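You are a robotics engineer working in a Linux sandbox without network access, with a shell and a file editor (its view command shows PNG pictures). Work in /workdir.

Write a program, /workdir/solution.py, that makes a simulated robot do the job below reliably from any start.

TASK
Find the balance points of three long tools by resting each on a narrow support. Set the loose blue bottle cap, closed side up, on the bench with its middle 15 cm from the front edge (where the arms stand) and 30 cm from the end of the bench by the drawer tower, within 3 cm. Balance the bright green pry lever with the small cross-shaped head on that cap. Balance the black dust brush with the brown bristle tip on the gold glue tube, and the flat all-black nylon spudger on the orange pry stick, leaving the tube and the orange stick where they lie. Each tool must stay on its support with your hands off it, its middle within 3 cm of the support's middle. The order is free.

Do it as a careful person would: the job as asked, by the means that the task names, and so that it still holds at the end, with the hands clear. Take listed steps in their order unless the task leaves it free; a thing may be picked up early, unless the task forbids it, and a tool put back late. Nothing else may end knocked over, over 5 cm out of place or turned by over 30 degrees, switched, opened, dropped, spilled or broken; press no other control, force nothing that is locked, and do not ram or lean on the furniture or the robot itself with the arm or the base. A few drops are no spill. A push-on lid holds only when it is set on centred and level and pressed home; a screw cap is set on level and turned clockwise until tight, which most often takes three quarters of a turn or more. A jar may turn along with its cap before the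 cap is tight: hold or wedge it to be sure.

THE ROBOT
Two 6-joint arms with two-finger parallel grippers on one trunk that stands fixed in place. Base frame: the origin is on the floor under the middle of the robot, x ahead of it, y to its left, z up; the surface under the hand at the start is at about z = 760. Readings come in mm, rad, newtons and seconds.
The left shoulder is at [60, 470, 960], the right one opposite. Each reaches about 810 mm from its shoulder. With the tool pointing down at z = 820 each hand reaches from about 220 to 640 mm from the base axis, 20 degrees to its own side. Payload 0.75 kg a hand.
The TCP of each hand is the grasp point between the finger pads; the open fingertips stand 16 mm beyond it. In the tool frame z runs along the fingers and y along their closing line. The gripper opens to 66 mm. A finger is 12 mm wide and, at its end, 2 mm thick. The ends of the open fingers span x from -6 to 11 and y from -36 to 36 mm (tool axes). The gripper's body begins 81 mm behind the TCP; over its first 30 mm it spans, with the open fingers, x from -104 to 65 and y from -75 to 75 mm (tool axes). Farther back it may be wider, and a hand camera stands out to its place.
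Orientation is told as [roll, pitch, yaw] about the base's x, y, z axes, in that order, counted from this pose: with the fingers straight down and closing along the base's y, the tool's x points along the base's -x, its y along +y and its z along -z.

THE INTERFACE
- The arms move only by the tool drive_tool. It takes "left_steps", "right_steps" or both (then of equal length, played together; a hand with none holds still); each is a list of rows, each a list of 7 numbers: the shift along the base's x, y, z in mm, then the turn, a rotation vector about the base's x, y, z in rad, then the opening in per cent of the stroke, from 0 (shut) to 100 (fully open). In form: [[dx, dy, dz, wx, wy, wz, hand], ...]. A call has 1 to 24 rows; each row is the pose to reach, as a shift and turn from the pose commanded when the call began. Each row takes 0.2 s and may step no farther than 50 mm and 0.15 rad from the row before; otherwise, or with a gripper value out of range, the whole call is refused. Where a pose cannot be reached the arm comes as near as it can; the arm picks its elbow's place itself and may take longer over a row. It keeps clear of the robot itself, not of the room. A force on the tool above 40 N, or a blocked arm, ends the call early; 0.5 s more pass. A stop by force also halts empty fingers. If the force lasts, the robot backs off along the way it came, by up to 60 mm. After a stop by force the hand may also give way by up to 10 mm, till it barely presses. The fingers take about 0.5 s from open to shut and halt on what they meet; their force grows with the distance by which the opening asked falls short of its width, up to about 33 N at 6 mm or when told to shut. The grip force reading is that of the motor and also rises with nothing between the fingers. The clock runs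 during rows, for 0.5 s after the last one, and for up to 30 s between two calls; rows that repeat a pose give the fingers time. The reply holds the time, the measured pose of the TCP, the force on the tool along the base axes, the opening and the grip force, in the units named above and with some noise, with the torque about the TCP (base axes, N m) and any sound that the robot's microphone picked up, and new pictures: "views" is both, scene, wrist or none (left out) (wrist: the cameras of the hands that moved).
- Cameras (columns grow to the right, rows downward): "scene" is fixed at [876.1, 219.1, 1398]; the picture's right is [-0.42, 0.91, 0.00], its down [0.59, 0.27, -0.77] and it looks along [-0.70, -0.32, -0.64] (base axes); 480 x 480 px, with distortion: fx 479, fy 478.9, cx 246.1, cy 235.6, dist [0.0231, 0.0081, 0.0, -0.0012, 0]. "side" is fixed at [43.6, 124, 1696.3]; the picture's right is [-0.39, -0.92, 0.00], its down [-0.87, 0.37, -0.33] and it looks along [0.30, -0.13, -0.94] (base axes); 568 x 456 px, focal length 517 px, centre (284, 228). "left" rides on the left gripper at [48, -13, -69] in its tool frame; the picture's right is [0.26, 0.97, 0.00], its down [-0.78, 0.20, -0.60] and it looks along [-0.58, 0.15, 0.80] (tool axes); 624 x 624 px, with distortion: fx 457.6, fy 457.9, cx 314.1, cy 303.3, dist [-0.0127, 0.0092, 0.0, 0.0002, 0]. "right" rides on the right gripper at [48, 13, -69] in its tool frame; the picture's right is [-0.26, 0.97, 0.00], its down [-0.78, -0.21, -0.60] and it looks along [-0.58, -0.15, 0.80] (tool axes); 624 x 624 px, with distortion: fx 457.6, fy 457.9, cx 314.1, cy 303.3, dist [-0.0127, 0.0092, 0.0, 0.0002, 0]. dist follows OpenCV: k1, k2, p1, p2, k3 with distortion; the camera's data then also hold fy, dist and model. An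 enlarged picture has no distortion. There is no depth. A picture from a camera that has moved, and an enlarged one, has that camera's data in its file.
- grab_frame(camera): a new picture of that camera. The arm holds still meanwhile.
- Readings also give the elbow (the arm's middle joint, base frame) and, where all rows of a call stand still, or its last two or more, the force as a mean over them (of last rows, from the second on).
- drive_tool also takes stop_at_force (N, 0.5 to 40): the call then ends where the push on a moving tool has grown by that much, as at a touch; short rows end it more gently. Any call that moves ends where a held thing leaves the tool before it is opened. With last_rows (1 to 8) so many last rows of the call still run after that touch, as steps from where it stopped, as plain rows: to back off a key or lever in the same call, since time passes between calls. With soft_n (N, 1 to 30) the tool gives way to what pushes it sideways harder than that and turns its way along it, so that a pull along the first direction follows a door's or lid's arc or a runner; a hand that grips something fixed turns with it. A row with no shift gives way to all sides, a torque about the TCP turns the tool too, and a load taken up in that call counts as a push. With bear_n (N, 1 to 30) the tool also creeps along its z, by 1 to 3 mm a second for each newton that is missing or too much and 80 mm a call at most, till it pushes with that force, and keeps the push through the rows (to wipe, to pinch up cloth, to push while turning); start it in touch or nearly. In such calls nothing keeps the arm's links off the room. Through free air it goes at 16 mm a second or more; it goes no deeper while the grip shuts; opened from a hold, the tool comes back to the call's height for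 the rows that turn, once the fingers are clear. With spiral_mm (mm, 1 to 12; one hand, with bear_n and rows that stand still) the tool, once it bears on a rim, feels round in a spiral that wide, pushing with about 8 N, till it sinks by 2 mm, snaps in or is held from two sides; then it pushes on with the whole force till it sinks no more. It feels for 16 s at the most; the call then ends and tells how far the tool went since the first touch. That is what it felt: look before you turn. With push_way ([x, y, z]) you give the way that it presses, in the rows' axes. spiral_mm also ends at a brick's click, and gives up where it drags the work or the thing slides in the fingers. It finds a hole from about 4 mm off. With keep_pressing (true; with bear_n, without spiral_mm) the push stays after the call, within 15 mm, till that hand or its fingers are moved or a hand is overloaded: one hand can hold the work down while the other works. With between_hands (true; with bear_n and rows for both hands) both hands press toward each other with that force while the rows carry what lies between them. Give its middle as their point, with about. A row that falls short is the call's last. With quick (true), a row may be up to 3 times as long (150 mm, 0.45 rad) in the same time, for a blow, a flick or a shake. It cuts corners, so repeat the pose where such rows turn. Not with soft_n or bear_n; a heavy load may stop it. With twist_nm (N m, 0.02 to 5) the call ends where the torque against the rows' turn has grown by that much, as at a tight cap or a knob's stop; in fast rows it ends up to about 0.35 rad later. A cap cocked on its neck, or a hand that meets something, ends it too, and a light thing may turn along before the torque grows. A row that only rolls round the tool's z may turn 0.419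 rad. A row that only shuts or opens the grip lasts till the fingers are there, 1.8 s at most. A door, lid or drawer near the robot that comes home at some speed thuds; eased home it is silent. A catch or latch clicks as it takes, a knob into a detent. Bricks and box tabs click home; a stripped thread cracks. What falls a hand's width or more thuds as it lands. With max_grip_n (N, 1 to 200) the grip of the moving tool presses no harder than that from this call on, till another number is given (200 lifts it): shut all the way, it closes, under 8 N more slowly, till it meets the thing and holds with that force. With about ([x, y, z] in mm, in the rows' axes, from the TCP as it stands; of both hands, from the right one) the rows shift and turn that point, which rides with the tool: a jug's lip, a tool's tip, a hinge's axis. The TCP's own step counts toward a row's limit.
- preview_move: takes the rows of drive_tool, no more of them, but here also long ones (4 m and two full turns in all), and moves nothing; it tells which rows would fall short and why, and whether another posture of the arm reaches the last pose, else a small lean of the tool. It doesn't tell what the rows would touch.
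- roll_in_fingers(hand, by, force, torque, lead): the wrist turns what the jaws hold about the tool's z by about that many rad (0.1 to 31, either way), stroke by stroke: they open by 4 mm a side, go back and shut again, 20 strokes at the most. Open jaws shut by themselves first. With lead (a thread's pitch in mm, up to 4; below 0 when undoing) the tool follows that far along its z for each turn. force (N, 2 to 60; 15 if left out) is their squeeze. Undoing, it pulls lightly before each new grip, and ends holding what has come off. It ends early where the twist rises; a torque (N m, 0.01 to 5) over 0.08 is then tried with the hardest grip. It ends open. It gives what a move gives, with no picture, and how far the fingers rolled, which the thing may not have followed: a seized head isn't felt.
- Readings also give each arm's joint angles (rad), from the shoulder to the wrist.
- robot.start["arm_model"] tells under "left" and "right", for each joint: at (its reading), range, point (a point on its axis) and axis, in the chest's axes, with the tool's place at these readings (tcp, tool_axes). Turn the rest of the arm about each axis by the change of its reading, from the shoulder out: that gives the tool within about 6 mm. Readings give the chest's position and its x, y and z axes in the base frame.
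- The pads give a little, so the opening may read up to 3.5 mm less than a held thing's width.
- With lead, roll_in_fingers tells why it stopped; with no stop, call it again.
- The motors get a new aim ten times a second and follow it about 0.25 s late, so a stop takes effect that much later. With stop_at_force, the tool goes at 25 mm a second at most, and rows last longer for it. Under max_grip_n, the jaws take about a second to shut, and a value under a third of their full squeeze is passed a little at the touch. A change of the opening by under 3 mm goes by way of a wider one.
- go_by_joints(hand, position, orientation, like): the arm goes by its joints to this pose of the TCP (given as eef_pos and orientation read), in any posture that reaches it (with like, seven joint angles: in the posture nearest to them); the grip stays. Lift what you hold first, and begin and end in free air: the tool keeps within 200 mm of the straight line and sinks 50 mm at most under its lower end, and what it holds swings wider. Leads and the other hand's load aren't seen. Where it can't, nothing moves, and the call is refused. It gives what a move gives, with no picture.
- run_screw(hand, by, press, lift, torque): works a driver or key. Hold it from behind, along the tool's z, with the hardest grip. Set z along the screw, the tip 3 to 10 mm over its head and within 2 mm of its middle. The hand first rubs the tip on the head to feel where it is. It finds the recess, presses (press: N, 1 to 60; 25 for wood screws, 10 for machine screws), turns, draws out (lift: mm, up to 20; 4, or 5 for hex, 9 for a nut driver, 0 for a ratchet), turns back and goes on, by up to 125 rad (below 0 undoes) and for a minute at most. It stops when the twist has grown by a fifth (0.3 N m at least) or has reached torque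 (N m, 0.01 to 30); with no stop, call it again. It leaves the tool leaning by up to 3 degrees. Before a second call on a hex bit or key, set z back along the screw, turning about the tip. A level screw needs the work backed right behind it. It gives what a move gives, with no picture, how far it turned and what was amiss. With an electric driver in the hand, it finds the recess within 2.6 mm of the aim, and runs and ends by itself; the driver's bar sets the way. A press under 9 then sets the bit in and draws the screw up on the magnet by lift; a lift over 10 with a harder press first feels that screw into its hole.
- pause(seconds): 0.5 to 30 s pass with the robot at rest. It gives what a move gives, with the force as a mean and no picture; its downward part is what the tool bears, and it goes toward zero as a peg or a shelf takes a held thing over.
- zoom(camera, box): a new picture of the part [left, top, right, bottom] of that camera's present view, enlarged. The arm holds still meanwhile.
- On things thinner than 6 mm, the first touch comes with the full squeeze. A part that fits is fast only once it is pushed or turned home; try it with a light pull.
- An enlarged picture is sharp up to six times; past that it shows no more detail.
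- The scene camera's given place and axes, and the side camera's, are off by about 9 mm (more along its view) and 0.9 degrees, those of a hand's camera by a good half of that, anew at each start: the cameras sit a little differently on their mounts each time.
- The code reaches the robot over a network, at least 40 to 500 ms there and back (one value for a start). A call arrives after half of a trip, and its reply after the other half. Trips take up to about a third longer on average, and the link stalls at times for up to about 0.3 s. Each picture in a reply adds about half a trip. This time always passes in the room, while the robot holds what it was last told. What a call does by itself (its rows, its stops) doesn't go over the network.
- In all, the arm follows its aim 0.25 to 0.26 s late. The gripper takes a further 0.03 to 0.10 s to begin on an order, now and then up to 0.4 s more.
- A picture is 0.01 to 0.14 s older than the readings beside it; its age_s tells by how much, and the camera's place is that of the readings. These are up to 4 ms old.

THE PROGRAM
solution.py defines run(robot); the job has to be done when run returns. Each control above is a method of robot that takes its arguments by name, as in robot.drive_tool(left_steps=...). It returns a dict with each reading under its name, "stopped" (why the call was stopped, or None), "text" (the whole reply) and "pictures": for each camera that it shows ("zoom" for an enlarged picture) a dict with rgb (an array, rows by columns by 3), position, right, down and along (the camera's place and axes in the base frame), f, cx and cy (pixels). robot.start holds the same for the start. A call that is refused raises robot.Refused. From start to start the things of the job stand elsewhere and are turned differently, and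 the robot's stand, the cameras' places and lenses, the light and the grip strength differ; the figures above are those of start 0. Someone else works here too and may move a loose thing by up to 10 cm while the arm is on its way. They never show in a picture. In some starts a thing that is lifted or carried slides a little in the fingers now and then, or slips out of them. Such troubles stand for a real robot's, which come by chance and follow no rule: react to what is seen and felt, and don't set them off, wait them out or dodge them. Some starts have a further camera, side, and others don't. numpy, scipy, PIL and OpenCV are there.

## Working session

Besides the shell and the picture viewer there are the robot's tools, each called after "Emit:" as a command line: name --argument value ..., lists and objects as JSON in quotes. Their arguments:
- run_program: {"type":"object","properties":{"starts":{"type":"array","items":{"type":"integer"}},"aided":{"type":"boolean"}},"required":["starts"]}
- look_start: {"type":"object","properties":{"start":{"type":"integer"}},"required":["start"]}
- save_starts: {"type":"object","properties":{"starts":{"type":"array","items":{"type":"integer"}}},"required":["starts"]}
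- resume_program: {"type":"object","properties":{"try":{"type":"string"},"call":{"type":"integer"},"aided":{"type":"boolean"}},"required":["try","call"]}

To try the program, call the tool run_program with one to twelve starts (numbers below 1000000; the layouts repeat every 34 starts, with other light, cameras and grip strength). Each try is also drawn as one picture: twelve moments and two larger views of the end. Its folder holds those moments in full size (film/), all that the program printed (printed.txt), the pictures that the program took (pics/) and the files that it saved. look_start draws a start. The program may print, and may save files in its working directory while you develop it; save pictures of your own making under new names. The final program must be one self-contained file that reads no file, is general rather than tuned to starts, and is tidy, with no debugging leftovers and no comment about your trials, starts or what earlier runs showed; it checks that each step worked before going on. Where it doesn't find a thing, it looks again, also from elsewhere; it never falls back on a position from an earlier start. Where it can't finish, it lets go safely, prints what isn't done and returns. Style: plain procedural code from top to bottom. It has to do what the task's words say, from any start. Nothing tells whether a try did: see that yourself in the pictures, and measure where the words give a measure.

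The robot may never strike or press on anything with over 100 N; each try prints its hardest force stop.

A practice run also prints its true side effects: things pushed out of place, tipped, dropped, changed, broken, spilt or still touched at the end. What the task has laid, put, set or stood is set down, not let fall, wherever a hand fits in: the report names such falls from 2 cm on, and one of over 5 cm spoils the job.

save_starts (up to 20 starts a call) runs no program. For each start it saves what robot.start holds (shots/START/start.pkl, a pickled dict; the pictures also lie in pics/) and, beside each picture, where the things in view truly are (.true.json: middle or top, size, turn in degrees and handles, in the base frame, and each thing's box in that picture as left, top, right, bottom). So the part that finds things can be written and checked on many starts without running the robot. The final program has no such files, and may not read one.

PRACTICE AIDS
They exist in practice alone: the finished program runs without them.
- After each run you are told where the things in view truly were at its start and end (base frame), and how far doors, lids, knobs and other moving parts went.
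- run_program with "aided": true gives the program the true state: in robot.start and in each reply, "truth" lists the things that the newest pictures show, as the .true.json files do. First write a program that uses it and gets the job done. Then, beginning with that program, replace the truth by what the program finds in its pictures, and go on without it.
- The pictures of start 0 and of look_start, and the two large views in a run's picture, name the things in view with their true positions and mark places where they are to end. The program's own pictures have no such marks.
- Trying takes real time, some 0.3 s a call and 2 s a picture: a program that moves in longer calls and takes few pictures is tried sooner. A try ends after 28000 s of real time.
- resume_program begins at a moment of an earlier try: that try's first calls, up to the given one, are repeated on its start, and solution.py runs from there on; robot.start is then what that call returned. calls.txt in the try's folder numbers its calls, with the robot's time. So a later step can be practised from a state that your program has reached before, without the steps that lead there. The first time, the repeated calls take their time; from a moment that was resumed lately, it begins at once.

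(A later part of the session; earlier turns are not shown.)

```bash
cd /workdir && cat src/c_cam.py src/d_things.py
```

```text
# ---------------------------------------------------------------- hand cameras

def make_view(arm, reply):
    """An undistorted hand picture with the tool pose that was read beside it."""
    picture = reply["pictures"][arm.side]
    lens = np.array([[picture["f"], 0, picture["cx"]], [0, picture.get("fy", picture["f"]), picture["cy"]],
                     [0, 0, 1.0]])
    rgb = cv2.undistort(np.asarray(picture["rgb"], np.uint8), lens, np.array(picture.get("dist", [0.0] * 5), float))
    axes = turn(turn_vector(np.array([picture["right"], picture["down"], picture["along"]]).T))
    if arm.mount is None:
        arm.mount = (arm.rot.T @ (picture["position"] - arm.pos), arm.rot.T @ axes)
    return SimpleNamespace(arm=arm, lens=lens, rgb=rgb, log=np.log(rgb.astype(np.float32) + 12), width=arm.width,
                           read_tip=arm.pos + arm.rot @ TIP, read_rot=arm.rot, free=None)


def set_pose(view, shift, twist):
    """Place the camera, given how far the fingertips truly are from their reading."""
    offset, axes = view.arm.mount
    view.shift, view.twist = shift, twist
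    tool = twist @ view.read_rot
    view.pos, view.rot = view.read_tip + shift + tool @ (offset - TIP), tool @ axes


def pixels(lens, pos, rot, points):
    rays = (points - pos) @ rot @ lens.T
    return rays[..., :2] / np.maximum(rays[..., 2:], 1.0)


def project(view, points):
    return pixels(view.lens, view.pos, view.rot, np.asarray(points, float))


def on_bench(view, image_points, z=BENCH_Z):
    rays = np.c_[image_points, np.ones(len(image_points))] @ np.linalg.inv(view.lens).T @ view.rot.T
    return view.pos + rays * (z - view.pos[2]) / np.minimum(rays[:, 2:], -0.05)


def sample(image, image_points):
    points = np.asarray(image_points, np.float32)
    flat = points.reshape(-1, points.shape[-2], 2)
    values = cv2.remap(image, flat, None, cv2.INTER_LINEAR)
    return values.reshape(points.shape[:-1] + image.shape[2:])


def from_above(view, image, corner, step, shape, z=BENCH_Z):
    """The image as seen from straight above: rows run along x, columns along y."""
    plane = np.array([[0, step, corner[0]], [step, 0, corner[1]], [0, 0, z]]) - np.outer(view.pos, [0, 0, 1])
    return cv2.warpPerspective(image, view.lens @ view.rot.T @ plane, (int(shape[1]), int(shape[0])),
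                               flags=cv2.INTER_LINEAR | cv2.WARP_INVERSE_MAP)


def finger_edges(width, side, length):
    """The edges of one finger in the tool frame: tip, outer near, inner far, inner near, outer far."""
    near, far = np.array([4.95, side * width / 2, 16.0]), np.array([-4.95, side * width / 2, 16.0])
    outer = np.array([0.0, side * 1.93, 0.0])
    return np.array([(near, far)] + [(start, start + length * np.array([dx, side * dy, -1.0])) for start, dx, dy in (
        (near + outer, 0.198, 0.448), (far, -0.359, 0.101), (near, 0.198, 0.101), (far + outer, -0.359, 0.448))])


def mask_fingers(view):
    """Mark the pixels that aren't hidden by the fingers."""
    free = np.ones(view.rgb.shape[:2], np.uint8)
    for side in (-1, 1):
        corners = pixels(view.lens, *view.arm.mount, finger_edges(view.width, side, 60.0).reshape(-1, 3))
        cv2.fillConvexPoly(free, cv2.convexHull(np.clip(corners, -5000, 5000).astype(np.int32)), 0)
    if view.width < 30:
        free[int(corners[0, 1]) + 70:] = 0
    view.free = cv2.erode(free, np.ones((9, 9), np.uint8), borderType=cv2.BORDER_CONSTANT, borderValue=0)


def find_mount(arm, views):
    """Find where the camera sits on the hand from the outline of the open fingers."""
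    lens, (offset, axes) = views[0].lens, arm.mount
    bright = np.max([cv2.GaussianBlur(view.log.max(axis=2), (0, 0), 0.8) for view in views], axis=0)
    parts = np.linspace(0.1, 0.9, 14)[:, None]
    edges = [(edge, side) for side in (-1, 1) for edge in finger_edges(views[0].width, side, 17.0)[:3]]
    points = np.concatenate([a + parts * (b - a) for (a, b), _ in edges])
    normals = []
    for (a, b), side in edges:
        ends = pixels(lens, offset, axes, np.array([a, b, finger_edges(views[0].width, side, 17.0).mean((0, 1))]))
        normal = unit((ends[1] - ends[0])[::-1] * [1, -1])
        normals += [normal * np.sign(normal @ (ends[0] - ends[2]))] * len(parts)
    normals = np.array(normals)

    grid = np.mgrid[-17:17:1.2, -17:17:1.2, -32:32:2.0].reshape(3, -1).T @ axes.T
    places = pixels(lens, offset + grid[:, None], axes, points)
    soft = cv2.GaussianBlur(bright, (0, 0), 2.5)
    rise = np.clip(sample(soft, places + 4 * normals) - sample(soft, places - 4 * normals), -0.6, 0.6)
    fit = np.r_[offset + grid[rise.mean(axis=1).argmax()], 0.0, 0.0, 0.0]

    for reach in (8.0, 3.0):
        steps = np.arange(-reach, reach + 0.1, 0.25)
        lines = pixels(lens, fit[:3], turn(fit[3:]) @ axes, points)[:, None] + steps[:, None] * normals[:, None]
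        rise = sample(bright, lines + normals[:, None]) - sample(bright, lines - normals[:, None])
        seen = lines[np.arange(len(lines)), rise.argmax(axis=1)]

        def misses(x):
            off = ((pixels(lens, x[:3], turn(x[3:]) @ axes, points) - seen) * normals).sum(axis=1)
            return np.r_[off, x[3:] / 0.01]

        fit = least_squares(misses, fit, loss="cauchy").x
    arm.mount = (fit[:3], turn(fit[3:]) @ axes)
    return np.mean(np.abs(misses(fit)[:-3]) < 1.5) > 0.7


# ---------------------------------------------------------------- the bench map

def footprint(view, step):
    """First pixel and shape of the part of the map that the view shows from not too flat an angle."""
    rows, columns = view.rgb.shape[:2]
    rim = on_bench(view, np.array([(u, v) for u in (0, columns) for v in (0, rows / 2, rows)], float))[:, :2]
    reach = 1.2 * (view.pos[2] - BENCH_Z)
    low = np.maximum(np.maximum(rim.min(axis=0), view.pos[:2] - reach), MAP_CORNER)
    high = np.minimum(np.minimum(rim.max(axis=0), view.pos[:2] + reach), MAP_CORNER + MAP_SIZE)
    first = np.ceil((low - MAP_CORNER) / step).astype(int)
    return first, np.maximum(((high - MAP_CORNER) / step).astype(int) - first, 1)


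def steepness(view, corner, step, shape, z=BENCH_Z):
    """Cosine of the angle at which the view meets the bench; zero where it doesn't see it."""
    height = view.pos[2] - z
    x, y = (np.arange(n, dtype=np.float32) * step + corner[i] - view.pos[i] for i, n in enumerate(shape))
    ahead = x[:, None] * view.rot[0, 2] + y * view.rot[1, 2] > height * view.rot[2, 2]
    free = from_above(view, view.free * 255, corner, step, shape, z) > 250
    return (height / np.sqrt(x[:, None] ** 2 + y ** 2 + height ** 2) * (free & ahead)).astype(np.float32)


def grain(view):
    """The fine pattern of the cloth in this view, from above, with its weight and place in the map."""
    first, shape = footprint(view, GRAIN_STEP)
    corner = MAP_CORNER + first * GRAIN_STEP
    blur = max(0.3, 0.45 * GRAIN_STEP * view.lens[0, 0] / (view.pos[2] - BENCH_Z))
    flat = from_above(view, cv2.GaussianBlur(view.log.mean(axis=2), (0, 0), blur), corner, GRAIN_STEP, shape)
    cosine = steepness(view, corner, GRAIN_STEP, shape)
    seen = (cosine > 0.62).astype(np.float32)

    def smooth(image, sigma):
        return cv2.GaussianBlur(image * seen, (0, 0), sigma) / (cv2.GaussianBlur(seen, (0, 0), sigma) + 1e-6)

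    pattern = smooth(flat, 1.2) - smooth(flat, 3.6)
    pattern *= seen / (np.sqrt(smooth(pattern ** 2, 4.0)) + 1e-3)
    return SimpleNamespace(pattern=pattern, weight=seen * cosine ** 4, first=first)


def match_grain(one, other, search, half):
    """Pairs of map places at which patches of one show up in other, search mm off at most."""
    reach = int(search / GRAIN_STEP)
    stride = int(max(half * 0.7, np.sqrt((one.weight > 0).sum() / 350)))
    whole = cv2.erode((one.weight > 0).astype(np.uint8), np.ones((2 * half - 5,) * 2, np.uint8))
    wide = half + reach
    pairs = []
    for row in range(half, one.pattern.shape[0] - half, stride):
        for column in range(half, one.pattern.shape[1] - half, stride):
            i, j = one.first - other.first + (row, column)
            inside = wide <= i < other.pattern.shape[0] - wide and wide <= j < other.pattern.shape[1] - wide
            if not (inside and whole[row, column] and other.weight[i, j] > 0):
                continue
            score = cv2.matchTemplate(other.pattern[i - wide:i + wide + 1, j - wide:j + wide + 1],
                                      one.pattern[row - half:row + half + 1, column - half:column + half + 1],
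                                      cv2.TM_CCORR_NORMED)
            _, best, _, (v, u) = cv2.minMaxLoc(score)
            if best > 0.35 and 0 < u < 2 * reach and 0 < v < 2 * reach:
                below, above = score[[u - 1, u], [v, v - 1]], score[[u + 1, u], [v, v + 1]]
                peak = (u, v) + 0.5 * (above - below) / (2 * best - above - below + 1e-6) - reach
                pairs.append([one.first + (row, column), one.first + (row, column) + peak])
    pairs = MAP_CORNER + GRAIN_STEP * np.reshape(pairs, (-1, 2, 2))
    if len(pairs) < 8:
        return np.zeros((0, 2, 3))
    if len(pairs) < 60:
        _, agree = cv2.estimateAffine2D(pairs[:, 0].copy(), pairs[:, 1].copy(), ransacReprojThreshold=0.6)
    else:
        _, agree = cv2.findHomography(pairs[:, 0], pairs[:, 1], cv2.RANSAC, 0.6)
    pairs = pairs[agree.ravel() > 0] if agree is not None else pairs[:0]
    return np.concatenate([pairs, np.full((len(pairs), 2, 1), BENCH_Z)], axis=2)


def add_grain(bench, piece):
    part = tuple(slice(first, first + size) for first, size in zip(piece.first, piece.pattern.shape))
    old = np.minimum(bench.weight[part], 2.0)
    bench.bare[part] |= cv2.blur(piece.pattern * bench.pattern[part], (25, 25)) > 0.3
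    bench.weight[part] = old + piece.weight
    bench.pattern[part] = (bench.pattern[part] * old + piece.pattern * piece.weight) / (bench.weight[part] + 1e-6)


def map_bench(views):
    """Adjust the survey's camera poses to each other and join their grain into one map."""
    def place(x):
        for view, error in zip(views, x[:-1].reshape(-1, 6)):
            set_pose(view, error[:3] + x[-1] * UP, turn(error[3:] / 100))

    def misses(x):
        place(x)
        gaps = np.concatenate([(project(b, on_bench(a, in_a)) - in_b).ravel() for a, b, in_a, in_b in links])
        return np.r_[softened(gaps / 0.5), x / 6.0]

    fit = np.zeros(6 * len(views) + 1)
    for search in (40.0, 8.0, 3.0):
        place(fit)
        pieces, links = [grain(view) for view in views], []
        for i, j in zip(*np.triu_indices(len(views), 1)):
            pairs = match_grain(pieces[i], pieces[j], search, 18)
            if len(pairs) >= 12:
                links.append((views[i], views[j], project(views[i], pairs[:, 0]), project(views[j], pairs[:, 1])))
        fit = least_squares(misses, fit, max_nfev=25).x
    place(fit)
    shape = (MAP_SIZE / GRAIN_STEP).astype(int)
    bench = SimpleNamespace(pattern=np.zeros(shape, np.float32), weight=np.zeros(shape, np.float32),
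                            bare=np.zeros(shape, bool), first=np.zeros(2, int))
    for view in views:
        if any(view is link[0] or view is link[1] for link in links):
            add_grain(bench, grain(view))
            view.arm.shift, view.arm.twist = view.shift, view.twist
    return bench


def locate(bench, view):
    """Find the view's true pose on the map and correct its arm's readings by it."""
    arm = view.arm
    set_pose(view, arm.shift, arm.twist)
    height = view.pos[2] - BENCH_Z
    drift = np.array([2, 2, 1.5, 0.5, 0.5, 0.7]) * (1 + 8 * min(np.abs(arm.q - arm.located_at).max(), 0.6))
    fit, rounds = np.zeros(6), 0

    def misses(x):
        set_pose(view, arm.shift + x[:3], turn(x[3:] / 100) @ arm.twist)
        return np.r_[softened((on_bench(view, seen) - pairs[:, 1])[:, :2].ravel() / 0.3), x / drift]

    for search in (4.0 + height / 18, 25.0, 2.5):
        if search == 25.0 and rounds:
            continue
        pairs = match_grain(grain(view), bench, search, 16 if height > 170 else 12)
        if len(pairs) >= 12:
            seen = project(view, pairs[:, 0])
            fit = least_squares(misses, fit).x
            misses(fit)
            rounds += 1
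    if rounds < 2:
        set_pose(view, arm.shift, arm.twist)
        return False
    arm.shift, arm.twist, arm.located_at = view.shift, view.twist, arm.q
    if height > 160 and arm.held is None:
        add_grain(bench, grain(view))
    return True


def map_values(image, points):
    """What an image of the whole map holds at these places."""
    step = MAP_SIZE[0] / image.shape[0]
    index = np.clip((points[..., :2] - MAP_CORNER) / step, 0, np.array(image.shape[:2]) - 1).round().astype(int)
    return image[index[..., 0], index[..., 1]]


# ---------------------------------------------------------------- the things

def make_thing(name, shape, parts, section="box", bands=(), balance=0.0, seats=(), tolerance=(3, 3, 3)):
    """A thing's model along its own axis.

    shape: (place, half width, bottom, top) from end to end, as it lies.  parts: (from, to, half width,
    colour, weight), the stripes to know it by.  section: "box", "round", or "top" where only the top face
    shows clearly.  bands: places where its colour changes.  balance: first guess of its balance point.
    """
    shape = np.array(shape, float)
    rest = shape[:, 3].max() / 2
    rim = np.r_[shape, shape[::-1] * [1, -1, 1, 1], shape[:1]]
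    edges = [(a, b, section == "top") for a, b in zip(rim, rim[1:])]
    for place in bands:
        cut = np.array([np.interp(place, shape[:, 0], column) for column in shape.T])
        edges.append((cut * [1, 0.5, 1, 1], cut * [1, -0.5, 1, 1], True))
    outline = []
    for a, b, on_top in edges:
        count = int(np.ceil(np.linalg.norm((b - a)[:2]) / (1.0 if a[0] == b[0] else 3.0) - 1e-6))
        for part in (np.arange(count) + 0.5) / max(count, 1):
            s, t, bottom, top = a + part * (b - a)
            radius = min((top - bottom) / 2, abs(t)) if section == "round" and a[0] != b[0] else 0.0
            outline.append([s, t, *unit([a[1] - b[1], b[0] - a[0]]), (top if on_top else bottom) - rest, top - rest,
                            radius])
    return SimpleNamespace(name=name, shape=shape, parts=parts, section=section, outline=np.array(outline),
                           balance=balance, seats=seats, tolerance=tolerance, squeeze=200, offsets=(18.0, 23.0, 28.0, 0.0),
                           half=shape[-1, 0], wide=shape[:, 1].max(), rest=rest, middle=None, axis=None)


def make_things():
    circle = np.linspace(np.pi, 0, 17)
    things = [
        make_thing("lever",
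                   [(-49, 0.3, 1, 4), (-44, 3.5, 1, 4), (-41, 9.5, 1, 4), (-35.5, 8, 1, 4), (-34, 3.3, 1, 4),
                    (-33, 3.3, 0, 5), (49, 3.4, 0, 5)],
                   [(-32, 48, 3.4, "green", 0.7), (-42, -34, 8.5, "green", 0.3), (52, 64, 3.4, "green", -0.3)],
                   balance=-4.0),
        make_thing("cap", [(16 * np.cos(angle), 16 * np.sin(angle), 0, 16) for angle in circle],
                   [(-10, 10, 15, "blue", 1.0), (-34, -22, 15, "blue", -0.5), (22, 34, 15, "blue", -0.5)],
                   seats=[((0, 0, 16), UP, yaw, 0.0) for yaw in np.arange(12) * np.pi / 12]),
        make_thing("stick",
                   [(-40, 3.5, 0, 3), (-38, 4.2, 0, 3), (-20, 5.4, 0, 3), (20, 5.4, 0, 3), (38, 4.2, 0, 3),
                    (40, 3.5, 0, 3)],
                   [(-38, 38, 5, "orange", 1.0), (-54, -42, 5, "orange", -0.3), (42, 54, 5, "orange", -0.3)],
                   seats=[((0, 0, 3), UP, np.pi / 2 + skew, 3 * skew ** 2) for skew in (0, -0.2, 0.2, -0.4, 0.4)]),
        make_thing("tube",
                   [(-49, 13.5, 0.5, 2), (-41.5, 13.4, 0, 2.7), (-33, 13, 0, 5), (-16, 11.9, 0, 11), (-2, 10.9, 0, 14.7),
                    (9, 10.2, 0, 16.4), (23.5, 9.3, 0, 18), (27.7, 6.1, 3, 15), (35.5, 5.9, 3, 15), (37.5, 4.9, 4, 14),
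                    (49, 4.4, 4.5, 13.3)],
                   [(-41, -34, 13, "navy", 0.25), (-31, 16, 11.5, "brown", 0.4), (29, 47, 5, "white", 0.35),
                    (54, 66, 5, "white", -0.2)],
                   section="round", bands=(-41.5, -33, 17, 22.5, 27.8),
                   seats=[((-15, 4.5 * side, 9.9), (-0.3, 0.16 * side, 1), 1.08 * side, 0.0) for side in (-1, 1)]),
        make_thing("brush",
                   [(-87.5, 1.2, 2.4, 4.8), (-75, 2.3, 1.3, 5.9), (-40, 3.1, 0.5, 6.7), (5, 3.6, 0, 7.2),
                    (48.5, 2.9, 0.7, 6.5), (74.5, 2.1, 1.5, 5.7), (87.5, 2.7, 0.9, 6.3)],
                   [(-72, 46, 3.2, "black", 0.4), (51, 73, 2.4, "white", 0.35), (77, 86, 2.4, "brown", 0.25)],
                   section="round", bands=(48.5, 74.5), balance=2.0, tolerance=(1.5, 2, 2)),
        make_thing("spudger", [(-73, 0.4, 0, 4), (-53, 3.1, 0, 4), (20, 3.2, 0, 4), (73, 3.7, 0, 4)],
                   [(-56, 72, 3.4, "grey", 0.9), (-68, -56, 2.0, "grey", 0.1), (-88, -76, 3.4, "grey", -0.2),
                    (76, 88, 3.4, "grey", -0.2)],
                   section="top", balance=5.0, tolerance=(1.2, 4, 2))]
    return {thing.name: thing for thing in things}


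def frame_of(axis):
    """A thing's axes as columns: along it, to its left and up.  Takes one axis or many."""
    left = np.cross(UP, axis)
    left /= np.linalg.norm(left, axis=-1, keepdims=True)
    return np.stack([axis, left, np.cross(axis, left)], axis=-1)


def spine(thing, middle, axis, count=2):
    return middle + np.outer(np.linspace(-thing.half, thing.half, count), axis)


def gaps(points, thing):
    """Roughly how far the points are from the thing."""
    along, across, up = ((points - thing.middle) @ frame_of(thing.axis)).T
    width, top = (np.interp(along, thing.shape[:, 0], thing.shape[:, i]) for i in (1, 3))
    return np.max([np.abs(along) - thing.half, np.abs(across) - width, up + thing.rest - top], axis=0)


# ---------------------------------------------------------------- finding things by their stripes

def ramp(value, zero, one):
    return np.clip((value - zero) / (one - zero), 0, 1)


def likeness(colour, inside, beside, contrast):
    """How well a stripe shows that colour and stands out from what lies on both sides of it."""
    red, light, blue = inside[..., 0] - inside[..., 1], inside[..., 1], inside[..., 2] - inside[..., 1]
    above = [light - side[..., 1] for side in beside]
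    neutral = ramp(np.abs(red - blue), 0.35, 0.18) * ramp(np.abs(red + blue), 0.35, 0.2)
    if colour == "green":
        shows = ramp(-np.maximum(red, blue), 0.25, 0.5)
    elif colour == "blue":
        shows = ramp(blue - red, 0.25, 0.5) * ramp(light, 4.2, 4.7)
    elif colour == "navy":
        shows = ramp(blue - red, 0.0, 0.25) * ramp(light, 5.1, 4.8)
    elif colour == "orange":
        shows = ramp(red, 0.12, 0.25) * ramp(red, 1.0, 0.8) * ramp(red + blue, -0.1, 0.05) * ramp(light, 4.2, 4.6)
    elif colour == "brown":
        shows = ramp(red - blue, 0.15, 0.45) * ramp(red, 0.0, 0.1)
    elif colour == "white":
        shows = neutral * ramp(np.minimum(*above), 0.05, 0.3)
    elif colour == "black":
        shows = neutral * ramp(np.maximum(*above), 0.9, 0.4) * ramp(light, 4.9, 4.5)
    else:
        shows = neutral * ramp(light, 5.45, 5.25)
    return shows * np.tanh(contrast / (0.25 if colour in ("grey", "black") else 0.6))


def top_picture(views, corner, shape, z, known):
    """The views joined into one picture from above, a pixel to the millimetre.

    A fourth channel tells where it has data; the known things are left out of that.
    """
    picture, best = np.zeros((*shape, 3), np.float32), np.zeros(shape, np.float32)
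    for view in sorted(views, key=lambda view: view.pos[1]):
        flat = from_above(view, cv2.GaussianBlur(view.log, (0, 0), 0.6), corner, 1.0, shape, z)
        cosine = steepness(view, corner, 1.0, shape, z)
        shared = (cosine > 0.7) & (best > 0.7)
        if shared.any():
            flat += np.median((picture - flat)[shared].mean(axis=1))
        better = cosine > np.maximum(best, 0.45)
        picture[better], best[better] = flat[better], cosine[better]
    for thing in known:
        ends = on_bench(views[0], project(views[0], spine(thing, thing.middle, thing.axis)), z)
        cv2.line(best, *(tuple(int(round(v)) for v in (end[:2] - corner)[::-1]) for end in ends), 0, 3)
    return np.dstack([picture, (best > 0).astype(np.float32)])


def search(thing, picture, corner, z):
    """The best matches of the thing's stripes in a picture from above, as (score, middle, axis)."""
    def difference(one, other):
        return np.sqrt(cv2.transform(cv2.transform(one - other, TONES) ** 2, np.ones((1, 3))))

    size = np.array(picture.shape[:2])
    found = []
    count = int(np.clip(thing.half * 0.9, 12, 80))
    for angle in np.arange(count) * np.pi / count:
        along, across = heading(angle)[:2], heading(angle + np.pi / 2)[:2]
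        rows, columns = int(np.abs(along) @ size / 4) + 1, int(np.abs(across) @ size)
        first = corner + (size - 1) / 2 - (4 * rows - 1) / 2 * along - (columns - 1) / 2 * across
        turned = cv2.warpAffine(picture, np.c_[across, along, first - corner][::-1].copy(), (columns, 4 * rows),
                                flags=cv2.INTER_LINEAR | cv2.WARP_INVERSE_MAP)
        turned = cv2.resize(turned, (columns, rows), interpolation=cv2.INTER_AREA)
        colours, known = turned[..., :3].copy(), turned[..., 3] > 0.99
        scores, stripes = np.zeros((2, rows, columns), np.float32), {}
        for start, end, width, colour, weight in thing.parts:
            if (width, colour) not in stripes:
                core, gap = int(0.65 * width), int(round(1.15 * width + 1.2))
                beside = [np.roll(colours, side * gap, axis=1) for side in (-1, 1)]
                contrast = np.minimum(difference(beside[0], np.roll(colours, -core, axis=1)),
                                      difference(beside[1], np.roll(colours, core, axis=1)))
                stripe = likeness(colour, cv2.blur(colours, (2 * core + 1, 1)), beside, contrast)
                stripe *= known & np.roll(known, gap, axis=1) & np.roll(known, -gap, axis=1)
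                stripes[width, colour] = cv2.blur(cv2.dilate(stripe, np.ones((1, 3))), (3, 1))
            mean = cv2.blur(stripes[width, colour], (1, 2 * int((end - start) / 8) + 1), borderType=cv2.BORDER_CONSTANT)
            shift = int(round((start + end) / 8))
            scores += weight * np.array([np.roll(mean, -shift, axis=0), np.roll(mean, shift, axis=0)])
        for _ in range(6):
            back, row, column = np.unravel_index(scores.argmax(), scores.shape)
            found.append((scores[back, row, column], np.r_[first + (4 * row + 1.5) * along + column * across, z],
                          heading(angle + back * np.pi)))
            scores[:, max(row - 8, 0):row + 9, max(column - 12, 0):column + 13] = -1
    matches = []
    for match in sorted(found, key=lambda match: -match[0]):
        apart = [np.abs((match[1] - middle) @ frame_of(axis))[:2] > (thing.half + 10, thing.wide + 9)
                 for _, middle, axis in matches]
        if match[0] > 0.25 and all(offsets.any() for offsets in apart):
            matches.append(match)
    return matches[:12]


# ---------------------------------------------------------------- measuring things by their outline

def silhouette(thing, middle, axis, view):
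    """The points that make the thing's outline in this view, and their outward normals, in its own axes."""
    s, t, normal_s, normal_t, bottom, top, radius = thing.outline.T
    normals = np.c_[normal_s, normal_t, 0 * s]
    rays = np.c_[s, t, (bottom + top) / 2] - (view.pos - middle) @ frame_of(axis)
    outward = np.cross(rays, np.cross(UP, normals))
    outward *= (np.sign((outward * normals).sum(axis=1)) / np.linalg.norm(outward, axis=1))[:, None]
    heights = np.where(outward[:, 2] > 0, top - radius, bottom + radius)
    return np.c_[s, t, heights] + radius[:, None] * (outward - normals), outward


def outline_marks(thing, middles, axes, views, blur):
    """For many like poses at once, how clearly each point of the outline lies on an edge (nan if hidden)."""
    frames, central, marks = frame_of(axes), len(axes) // 2, []
    for view in views:
        points, outward = silhouette(thing, middles[central], axes[central], view)
        places = project(view, middles[:, None] + points @ frames.transpose(0, 2, 1))
        steps = project(view, middles[central] + (points + blur * outward) @ frames[central].T) - places[central]
        image = cv2.GaussianBlur(view.log, (0, 0), max(0.6, 0.5 * np.median(np.linalg.norm(steps, axis=1))))
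        change = (sample(image, places + steps) - sample(image, places - steps)) @ TONES.T
        if thing.section == "top":
            change[..., 0] = np.where(outward[:, 2] < -0.1, np.minimum(change[..., 0], 0), change[..., 0])
        rise = np.linalg.norm(change, axis=2)
        hidden = sample(view.free, places) == 0
        marks.append(np.where(hidden.mean(axis=0) > 0.5, np.nan, ~hidden * rise / (rise + 0.3)))
    return np.concatenate(marks, axis=1)


def clearness(thing, middle, axis, views):
    """How much better the outline lies on edges than it would a little to either side."""
    sideways = np.outer([-2.5, 0, 2.5], frame_of(axis)[:, 1])
    marks = outline_marks(thing, middle + sideways, np.array([axis] * 3), views, 0.5)
    if np.isfinite(marks[1]).sum() < 8:
        return 0.0
    return np.nanmean(marks[1] - np.minimum(marks[0], marks[2]))


def fit_outline(thing, middle, axis, views, across, along):
    """Shift the model's ends sideways, and all of it lengthwise, by so many mm at most onto the edges."""
    def best_of(middles, axes, blur):
        axes = axes / np.linalg.norm(axes, axis=1)[:, None]
        best = np.nansum(outline_marks(thing, middles, axes, views, blur), axis=1).argmax()
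        return middles[best], axes[best]

    for step, blur in ((0.6, 0.7), (0.4, 0.5), (0.12, 0.45)):
        left = frame_of(axis)[:, 1]
        shifts = step * np.arange(-int(across / step), int(across / step) + 1)
        back, front = (grid.reshape(-1, 1) for grid in np.meshgrid(shifts, shifts))
        middle, axis = best_of(middle + (back + front) / 2 * left, axis + (front - back) / (2 * thing.half) * left, blur)
        shifts = step * np.arange(-int(along / step), int(along / step) + 1)[:, None]
        middle, axis = best_of(middle + shifts * axis, axis + 0 * shifts, blur)
        across, along = min(across, 3 * step), min(along, 5 * step)
    return middle, axis


def fit_in_space(thing, middle, axis, views):
    """A long thing's place, height and slope from two views on either side of it."""
    middle, axis = fit_outline(thing, middle, axis, views[:1], 4, 8)
    ends = spine(thing, middle, axis)
    other = spine(thing, *fit_outline(thing, middle, axis, views[1:], 12, 6))
    normal = np.cross(other[0] - views[1].pos, other[1] - views[1].pos)
    rays = ends - views[0].pos
    ends = views[0].pos + rays * ((views[1].pos - views[0].pos) @ normal / (rays @ normal))[:, None]
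    return fit_outline(thing, ends.mean(axis=0), unit(ends[1] - ends[0]), views, 0.5, 6)
```

```bash
cd /workdir && cat src/e_look.py src/f_handle.py src/g_main.py
```

```text
# ---------------------------------------------------------------- looking

def see(work, arm, tip, rot, **options):
    """Move, take a hand picture and locate it."""
    view = make_view(arm, move(arm, tip, rot, views="wrist", **options))
    mask_fingers(view)
    view.located = locate(work.bench, view)
    TRACE("see", work, arm, view, tip, rot)
    return view


def rise(arm, z=SAFE_Z):
    tip, rot = fingertips(arm)
    if tip[2] < z - 15:
        move(arm, np.r_[tip[:2], z], rot)


def park(arm):
    spot = np.array([280.0, 400.0 * arm.sign, 970.0])
    if np.linalg.norm(fingertips(arm)[0] - spot) > 40:
        rise(arm)
        move(arm, spot, hand_axes(0.0), pace=40.0)


def call_on(work, arm):
    """Get the other arm out of the way and this one up to a safe height."""
    for other in work.arms:
        if other is not arm:
            park(other)
    rise(arm)


def survey(work, shift=0.0):
    """Pictures of the whole working area from high up."""
    views = []
    for arm in work.arms:
        rise(arm, 985.0)
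    for arm in work.arms:
        call_on(work, arm)
        arm.grip = 100.0
        for x, y, z, yaw, pitch in SURVEY[arm.side]:
            tip, rot = np.array([x + shift, y, z]), hand_axes(yaw, pitch)
            views.append(see(work, arm, tip, rot) if work.bench else make_view(arm, move(arm, tip, rot, views="wrist")))
    TRACE("survey", work, views)
    return views


def find_edge(bench, picture, angles, offsets, span):
    """The line at which the bare cloth ends in a step of colour: its inward normal and its offset."""
    soft, best = cv2.GaussianBlur(picture, (0, 0), 3.0), (0.15, None, None)
    for angle in angles:
        inward, along = heading(angle), heading(angle + np.pi / 2)
        lines = offsets[:, None, None] * inward + np.linspace(*span, 50)[:, None] * along
        inner, outer = (map_values(soft, lines + side * inward) for side in (4, -4))
        step = np.linalg.norm((inner - outer)[..., :3] @ TONES.T, axis=2) * (inner[..., 3] + outer[..., 3] > 1.98)
        inner, outer = (map_values(bench.bare, lines + side * inward).mean(axis=1) for side in (25, -25))
        score = np.tanh(step / 0.5).mean(axis=1) * ramp(inner, 0.1, 0.5) * (1 - outer)
        if score.max() > best[0]:
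            best = (score.max(), angle, offsets[score.argmax()])
    return best[1:]


def measure_bench(work, views):
    """Find the place for the cap from the bench's edges, and how far every place is from bulky things."""
    picture = top_picture(views, MAP_CORNER, MAP_SIZE.astype(int), BENCH_Z, [])
    angle, front = find_edge(work.bench, picture, np.radians(np.arange(-10, 10.1, 0.5)), np.arange(140.0, 380), (-330, 300))
    if angle is None:
        return
    _, end = find_edge(work.bench, picture, [angle + np.pi / 2], np.arange(-720.0, -150), (-front - 130, -front - 15))
    if end is None:
        return
    work.goal = (front + 150) * heading(angle) + (end + 300) * heading(angle + np.pi / 2) + BENCH_Z * UP
    covered = (~work.bench.bare[::4, ::4]).astype(np.uint8)
    covered[:int((front + 60 - MAP_CORNER[0]) / 2)] = 0
    covered = cv2.morphologyEx(covered, cv2.MORPH_OPEN, cv2.getStructuringElement(cv2.MORPH_ELLIPSE, (23, 23)))
    work.room = 2 * cv2.distanceTransform(1 - covered, cv2.DIST_L2, 3)
    TRACE("bench", work, front, end, angle)


def others(work, thing):
    return [other for other in work.things.values() if other is not thing and other.middle is not None]


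def matches_on_cloth(work, thing, views, corner, shape, z):
    """The best matches of the thing that have bare cloth on both sides."""
    kept = []
    for score, middle, axis in search(thing, top_picture(views, corner, shape, z, others(work, thing)), corner, z):
        beside = np.outer(thing.wide + np.arange(10, 40, 5), frame_of(axis)[:, 1])[:, None]
        bare = min(map_values(work.bench.bare, spine(thing, middle, axis, 15) + side * beside).mean() for side in (-1, 1))
        kept.append((score * ramp(bare, 0.0, 0.45), middle, axis))
    kept.sort(key=lambda match: -match[0])
    return [match for match in kept[:3] if match[0] > max(0.35, 0.75 * kept[0][0])]


def find_roughly(work, thing, views):
    """Find the thing anywhere in the survey's pictures."""
    best = (0.04, None, None)
    for score, middle, axis in matches_on_cloth(work, thing, views, np.array([150.0, -600.0]), (500, 1100),
                                                BENCH_Z + thing.rest):
        near = sorted(views, key=lambda view: np.linalg.norm(view.pos - middle))[:3]
        poses = [(fit_outline(thing, middle, axis, [view], 5, 8), view) for view in near]
        clear, pose = max(((clearness(thing, *pose, [view]), pose) for pose, view in poses), key=lambda pair: pair[0])
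        if score ** 2 * clear > best[0]:
            best = (score ** 2 * clear, *pose)
    thing.middle, thing.axis = best[1:]
    TRACE("rough", work, thing, best[0])


def viewpoints(work, thing):
    """An arm, its tool axes and two places from which its camera sees all of the thing from either side."""
    left = frame_of(thing.axis)[:, 1]
    points = spine(thing, thing.middle, thing.axis * (1 + 12 / thing.half), 9)
    points = np.r_[points + (thing.wide + 6) * left, points - (thing.wide + 6) * left]
    facing = np.arctan(thing.axis[1] / (thing.axis[0] or 1e-9))
    best = (np.inf,)
    for arm, yaw, pitch, roll in product(work.arms, (0.0, facing / 2, facing), (0.2, 0.0, -0.2, -0.4), (-0.3, 0.0, 0.3)):
        rot = hand_axes(yaw, pitch, roll)
        offset, axes = arm.mount
        change = 0.0 if np.linalg.norm(fingertips(arm)[0] - thing.middle) < 250 else 0.2
        for height, back, aside in product((200, 240), (0, 40, 80, 120, 170), (-25, 0, 25)):
            centre = np.r_[thing.middle[:2], BENCH_Z + height] - back * heading(yaw) + aside * heading(yaw + np.pi / 2)
            cost = change + (back / 200) ** 2 + (height - 200) / 200 + (pitch ** 2 + roll ** 2) + 0.1 * yaw ** 2
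            tips = []
            for camera in (centre + 42 * left, centre - 42 * left):
                tips.append(camera - rot @ (offset - TIP))
                if cost < best[0]:
                    cost += 4 * np.mean(sample(arm.free, pixels(arm.lens, camera, rot @ axes, points)) == 0)
                    cost += strain(arm, tips[-1], rot) + ramp(tips[-1][2] + (BODY @ rot[2])[:4].min(), 950, 935) * 3
            if cost < best[0]:
                best = (cost, arm, rot, tips)
    if best[0] == np.inf:
        raise RuntimeError("the %s is out of reach" % thing.name)
    return best[1:]


def look_closely(work, thing):
    """Measure the thing in two close pictures.  False if it isn't about where it was."""
    arm, rot, tips = viewpoints(work, thing)
    call_on(work, arm)
    arm.grip = 100.0
    tips.sort(key=lambda tip: np.linalg.norm(tip - fingertips(arm)[0]))
    views = [see(work, arm, tip, rot) for tip in tips]
    work.last_views = views
    best = (0.07, None, None)
    corner, shape = thing.middle[:2] - thing.half - 110, (int(2 * thing.half) + 220,) * 2
    for pair in (views, views[::-1]):
        for score, middle, axis in matches_on_cloth(work, thing, pair[:1], corner, shape, thing.middle[2]):
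            for way in (1, -1) if thing.section == "top" else (1,):
                if thing.name in SUPPORTS:
                    pose = fit_in_space(thing, middle, way * axis, pair)
                else:
                    pose = fit_outline(thing, middle, axis, pair, 6, 10)
                rating = score * clearness(thing, *pose, views)
                if rating > best[0]:
                    best = (rating, *pose)
    TRACE("close", work, thing, best, views)
    if best[1] is None or not all(view.located for view in views):
        return False
    moved = np.linalg.norm((best[1] - thing.middle)[:2]) > 20
    thing.middle, thing.axis = best[1:]
    line = spine(thing, thing.middle, thing.axis, 30)
    if (line[:, 2].max() < BENCH_Z + thing.rest + 4 and thing.name in SUPPORTS
            and all(gaps(line * [1, 1, 0], other).min() > 0 for other in others(work, thing))):
        thing.middle, thing.axis = fit_outline(thing, np.r_[thing.middle[:2], BENCH_Z + thing.rest],
                                               unit(thing.axis * [1, 1, 0]), views, 2, 3)
    return not moved


def look_at(work, thing):
    """Measure the thing, hunting for it where it has gone."""
    for attempt in range(5):
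        if thing.middle is None or attempt in (2, 4):
            find_roughly(work, thing, survey(work, 8.0 * attempt))
        if thing.middle is not None and look_closely(work, thing):
            return
    thing.middle = None
    raise RuntimeError("the %s wasn't found" % thing.name)


# ---------------------------------------------------------------- handling

def opening_for(thing):
    return 54.0 if thing.name == "cap" else 19.0


def crowding(work, points, things):
    """A cost for the points coming near any of these things."""
    return sum(2 * ramp(gaps(points, thing).min(), 5.0, -1.0) for thing in things)


def hand_cost(work, arm, thing, tip, rot):
    """A cost for having the hand there: for the arm's reach, the fingers' room and the gripper's room."""
    cost = strain(arm, tip, rot)
    if cost < np.inf:
        fingers = np.array([(x, side * (opening_for(thing) / 2 + 2 + 0.45 * up), -up)
                            for x in (-6, 0, 6) for side in (-1, 1) for up in (0, 8, 16)])
        body = tip + BODY @ rot.T
        cost += crowding(work, tip + fingers @ rot.T, others(work, thing))
        cost += 0.6 * ramp(map_values(work.room, body).min(), 30.0, 0.0) + 3 * ramp(body[:, 2].min() - BENCH_Z, 35, 20)
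    return cost


def grasps(work, thing):
    """Ways to take hold of the thing, cheapest first, as (cost, arm, fingertips, tool axes)."""
    if thing.name == "cap":
        ways = [(heading(yaw), 0.0) for yaw in np.arange(-1.2, 1.3, 0.3)]
    else:
        ways = [(way * thing.axis, offset) for way in (1, -1) for offset in thing.offsets]
    found = []
    for arm, (ahead, offset), pitch, roll in product(work.arms, ways, (0.15, 0, -0.15, -0.3, -0.42, -0.55), (0, -0.1, 0.1)):
        frame = frame_of(ahead)
        rot = frame @ hand_axes(0.0, pitch, roll)
        above_foot = 5 * abs(np.sin(pitch)) + 8 * abs(roll) + (3.0 if thing.name == "cap" else 0.0)
        tip = thing.middle + thing.balance * thing.axis + offset * ahead + (above_foot - thing.rest) * frame[:, 2]
        tip[2] = max(tip[2], BENCH_Z + above_foot)
        cost = 2 * pitch ** 2 + 40 * roll ** 2 + (offset / 80) ** 2 + 0.05 * hand_angles(rot)[0] ** 2
        found.append((cost + hand_cost(work, arm, thing, tip, rot), arm, tip, rot))
    return sorted(found, key=lambda grasp: grasp[0])


def resting_places(work, thing):
    """Ways to set the thing down, cheapest first, as (cost, its balance point, its axes)."""
    support = work.things.get(SUPPORTS.get(thing.name))
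    if support is None:
        return [(0.0, work.goal + thing.rest * UP, turn([0, 0, yaw])) for yaw in np.arange(-np.pi, np.pi, np.pi / 12)]
    around = [other for other in others(work, thing) if other is not support]
    axes, places = frame_of(support.axis), []
    for (spot, normal, yaw, cost), way in product(support.seats, (1, -1)):
        ahead, normal = way * axes @ heading(yaw), axes @ unit(normal)
        normal = unit(normal - (normal @ ahead) * ahead)
        point = support.middle + axes @ spot - support.rest * UP + thing.rest * normal
        underside = spine(thing, point - thing.balance * ahead - thing.rest * UP, ahead, 40)
        cost += crowding(work, underside, around) + ramp(map_values(work.room, underside).min(), 12, 0)
        for roll in (0, -0.15, 0.15, -0.3, 0.3) if thing.section == "round" else (0,):
            places.append((cost + 4 * roll ** 2, point, turn(roll * ahead) @ np.c_[ahead, np.cross(normal, ahead), normal]))
    return sorted(places, key=lambda place: place[0])


def hold_of(thing, tip, rot):
    """The thing's balance point and axes in the tool frame, once the jaws have centred it."""
    point = rot.T @ (thing.middle + thing.balance * thing.axis - tip) * [1, 0, 1]
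    ahead = unit(np.cross(rot[:, 1], UP)) if thing.name == "cap" else thing.axis
    return point, rot.T @ frame_of(rot @ unit(rot.T @ ahead * [1, 0, 1]))


def hand_for(hold, point, frame):
    """Fingertips and tool axes that put the held thing's balance point and axes there."""
    rot = frame @ hold[1].T
    return point - rot @ hold[0], rot


def plan(work, thing, places):
    """The best grasp together with the best of these places for it."""
    best = (np.inf,)
    for grasp_cost, arm, tip, rot in grasps(work, thing):
        hold = hold_of(thing, tip, rot)
        for place_cost, point, frame in places:
            cost = grasp_cost + place_cost
            if cost >= best[0]:
                break
            end_tip, end_rot = hand_for(hold, point, frame)
            cost += 0.05 * (hand_angles(end_rot) - hand_angles(rot))[0] ** 2 + hand_cost(work, arm, thing, end_tip, end_rot)
            if cost < best[0]:
                best = (cost, arm, tip, rot, point, frame)
    if best[0] == np.inf:
        raise RuntimeError("no arm can take the %s to its place" % thing.name)
    TRACE("plan", work, thing, best)
    return best[1:]


def is_still_there(thing, view):
    middle, axis = fit_outline(thing, thing.middle, thing.axis, [view], 3.0, 3.0 if thing.name == "cap" else 0.0)
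    clear = clearness(thing, middle, axis, [view])
    TRACE("still", thing, clear, middle, axis)
    return clear > 0.15


def pick_up(work, arm, thing, tip, rot):
    call_on(work, arm)
    arm.grip = 100.0 * opening_for(thing) / STROKE
    move(arm, np.r_[tip[:2], SAFE_Z], rot)
    for height, pace in ((45.0, 20.0), (20.0 if thing.name == "cap" else 11.0, 10.0)):
        if not is_still_there(thing, see(work, arm, tip + height * UP, rot, pace=pace)):
            raise RuntimeError("the %s isn't where it was" % thing.name)
    if abs((fingertips(arm)[0] - tip) @ rot[:, 1]) > 2.5:
        move(arm, tip + height * UP, rot)
    see(work, arm, tip - 0.5 * UP, rot, pace=3.0, learn=False)
    for _ in range(2):
        if fingertips(arm)[0][2] > tip[2] + 1.0:
            see(work, arm, tip - 1.0 * UP, rot, pace=2.0, learn=False)
    set_grip(arm, 0.0, 0.0, max_grip_n=thing.squeeze)
    TRACE("grip", work, arm, thing)
    width = 2 * np.interp(0.0, thing.shape[:, 0], thing.shape[:, 1])
    if not width - 5.0 < arm.width < width + 3.0:
        raise RuntimeError("the jaws missed the %s" % thing.name)
    arm.held = SimpleNamespace(thing=thing, hold=hold_of(thing, *fingertips(arm)), taken_at=fingertips(arm), width=arm.width)


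def carry_height(work, thing, start, end):
    """How high the thing's underside has to go to pass over whatever lies near its way."""
    way = np.linspace(start, end, 30) * [1, 1, 0]
    tops = [spine(other, other.middle, other.axis)[:, 2].max() + other.rest for other in others(work, thing)
            if gaps(way, other).min() < thing.half + 35]
    if map_values(work.room, way).min() < thing.half + 10:
        tops.append(BENCH_Z + 15)
    return max(tops + [BENCH_Z + 4, start[2] - thing.rest, end[2] - thing.rest]) + 11.0


def let_go(arm):
    """Open the jaws and draw the fingers straight back."""
    thing, arm.held = arm.held and arm.held.thing, None
    opening = opening_for(thing) if thing else min(STROKE, max(arm.width + 10, 19.0))
    set_grip(arm, *np.linspace(max(arm.width - 2.5, 0), arm.width + 8, 20), (arm.width + 8 + opening) / 2, opening)
    tip, rot = fingertips(arm)
    away = unit(UP - (UP @ rot[:, 1]) * rot[:, 1])
    move(arm, tip + 30 * away, rot, pace=8.0, learn=False)


def set_down(work, arm, point, frame):
    """Carry the held thing to its resting spot, lower it there by sight and let go."""
    thing, hold = arm.held.thing, arm.held.hold
    support = work.things.get(SUPPORTS.get(thing.name))
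    start = thing.middle + thing.balance * thing.axis
    height = carry_height(work, thing, start, point) + thing.rest
    tip, rot = fingertips(arm)
    see(work, arm, tip + (height - start[2]) * UP, rot, pace=6.0, learn=False)
    view = see(work, arm, *hand_for(hold, np.r_[point[:2], height], frame), pace=15.0)
    if support is not None and not is_still_there(support, view):
        raise RuntimeError("the %s isn't where it was" % support.name)
    for _ in range(4):
        tip, rot = hand_for(hold, point + 4.0 * UP, frame)
        see(work, arm, tip, rot, pace=5.0)
        off = np.abs((fingertips(arm)[0] - tip) @ frame)
        if np.all(off < thing.tolerance):
            break
    for _ in range(3):
        tip, rot = hand_for(hold, point - 0.3 * UP, frame)
        see(work, arm, tip, rot, pace=1.5, learn=False)
        if fingertips(arm)[0][2] < tip[2] + 0.9:
            break
    TRACE("release", work, arm, thing, point, frame)
    thing.middle, thing.axis = point - thing.balance * frame[:, 0], frame[:, 0]
    let_go(arm)


# ---------------------------------------------------------------- the job

def get_ready(robot):
    """Survey the bench: calibrate the cameras, map the cloth, and find the edges and the things."""
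    work = SimpleNamespace(arms=[make_arm(robot, "left"), make_arm(robot, "right")], things=make_things(),
                           bench=None, goal=None, room=None)
    views = survey(work)
    for arm in work.arms:
        own = [view for view in views if view.arm is arm]
        find_mount(arm, own)
        for view in own:
            mask_fingers(view)
        arm.lens, arm.free = own[0].lens, own[0].free
    work.bench = map_bench(views)
    measure_bench(work, views)
    for thing in work.things.values():
        find_roughly(work, thing, views)
    return work
```

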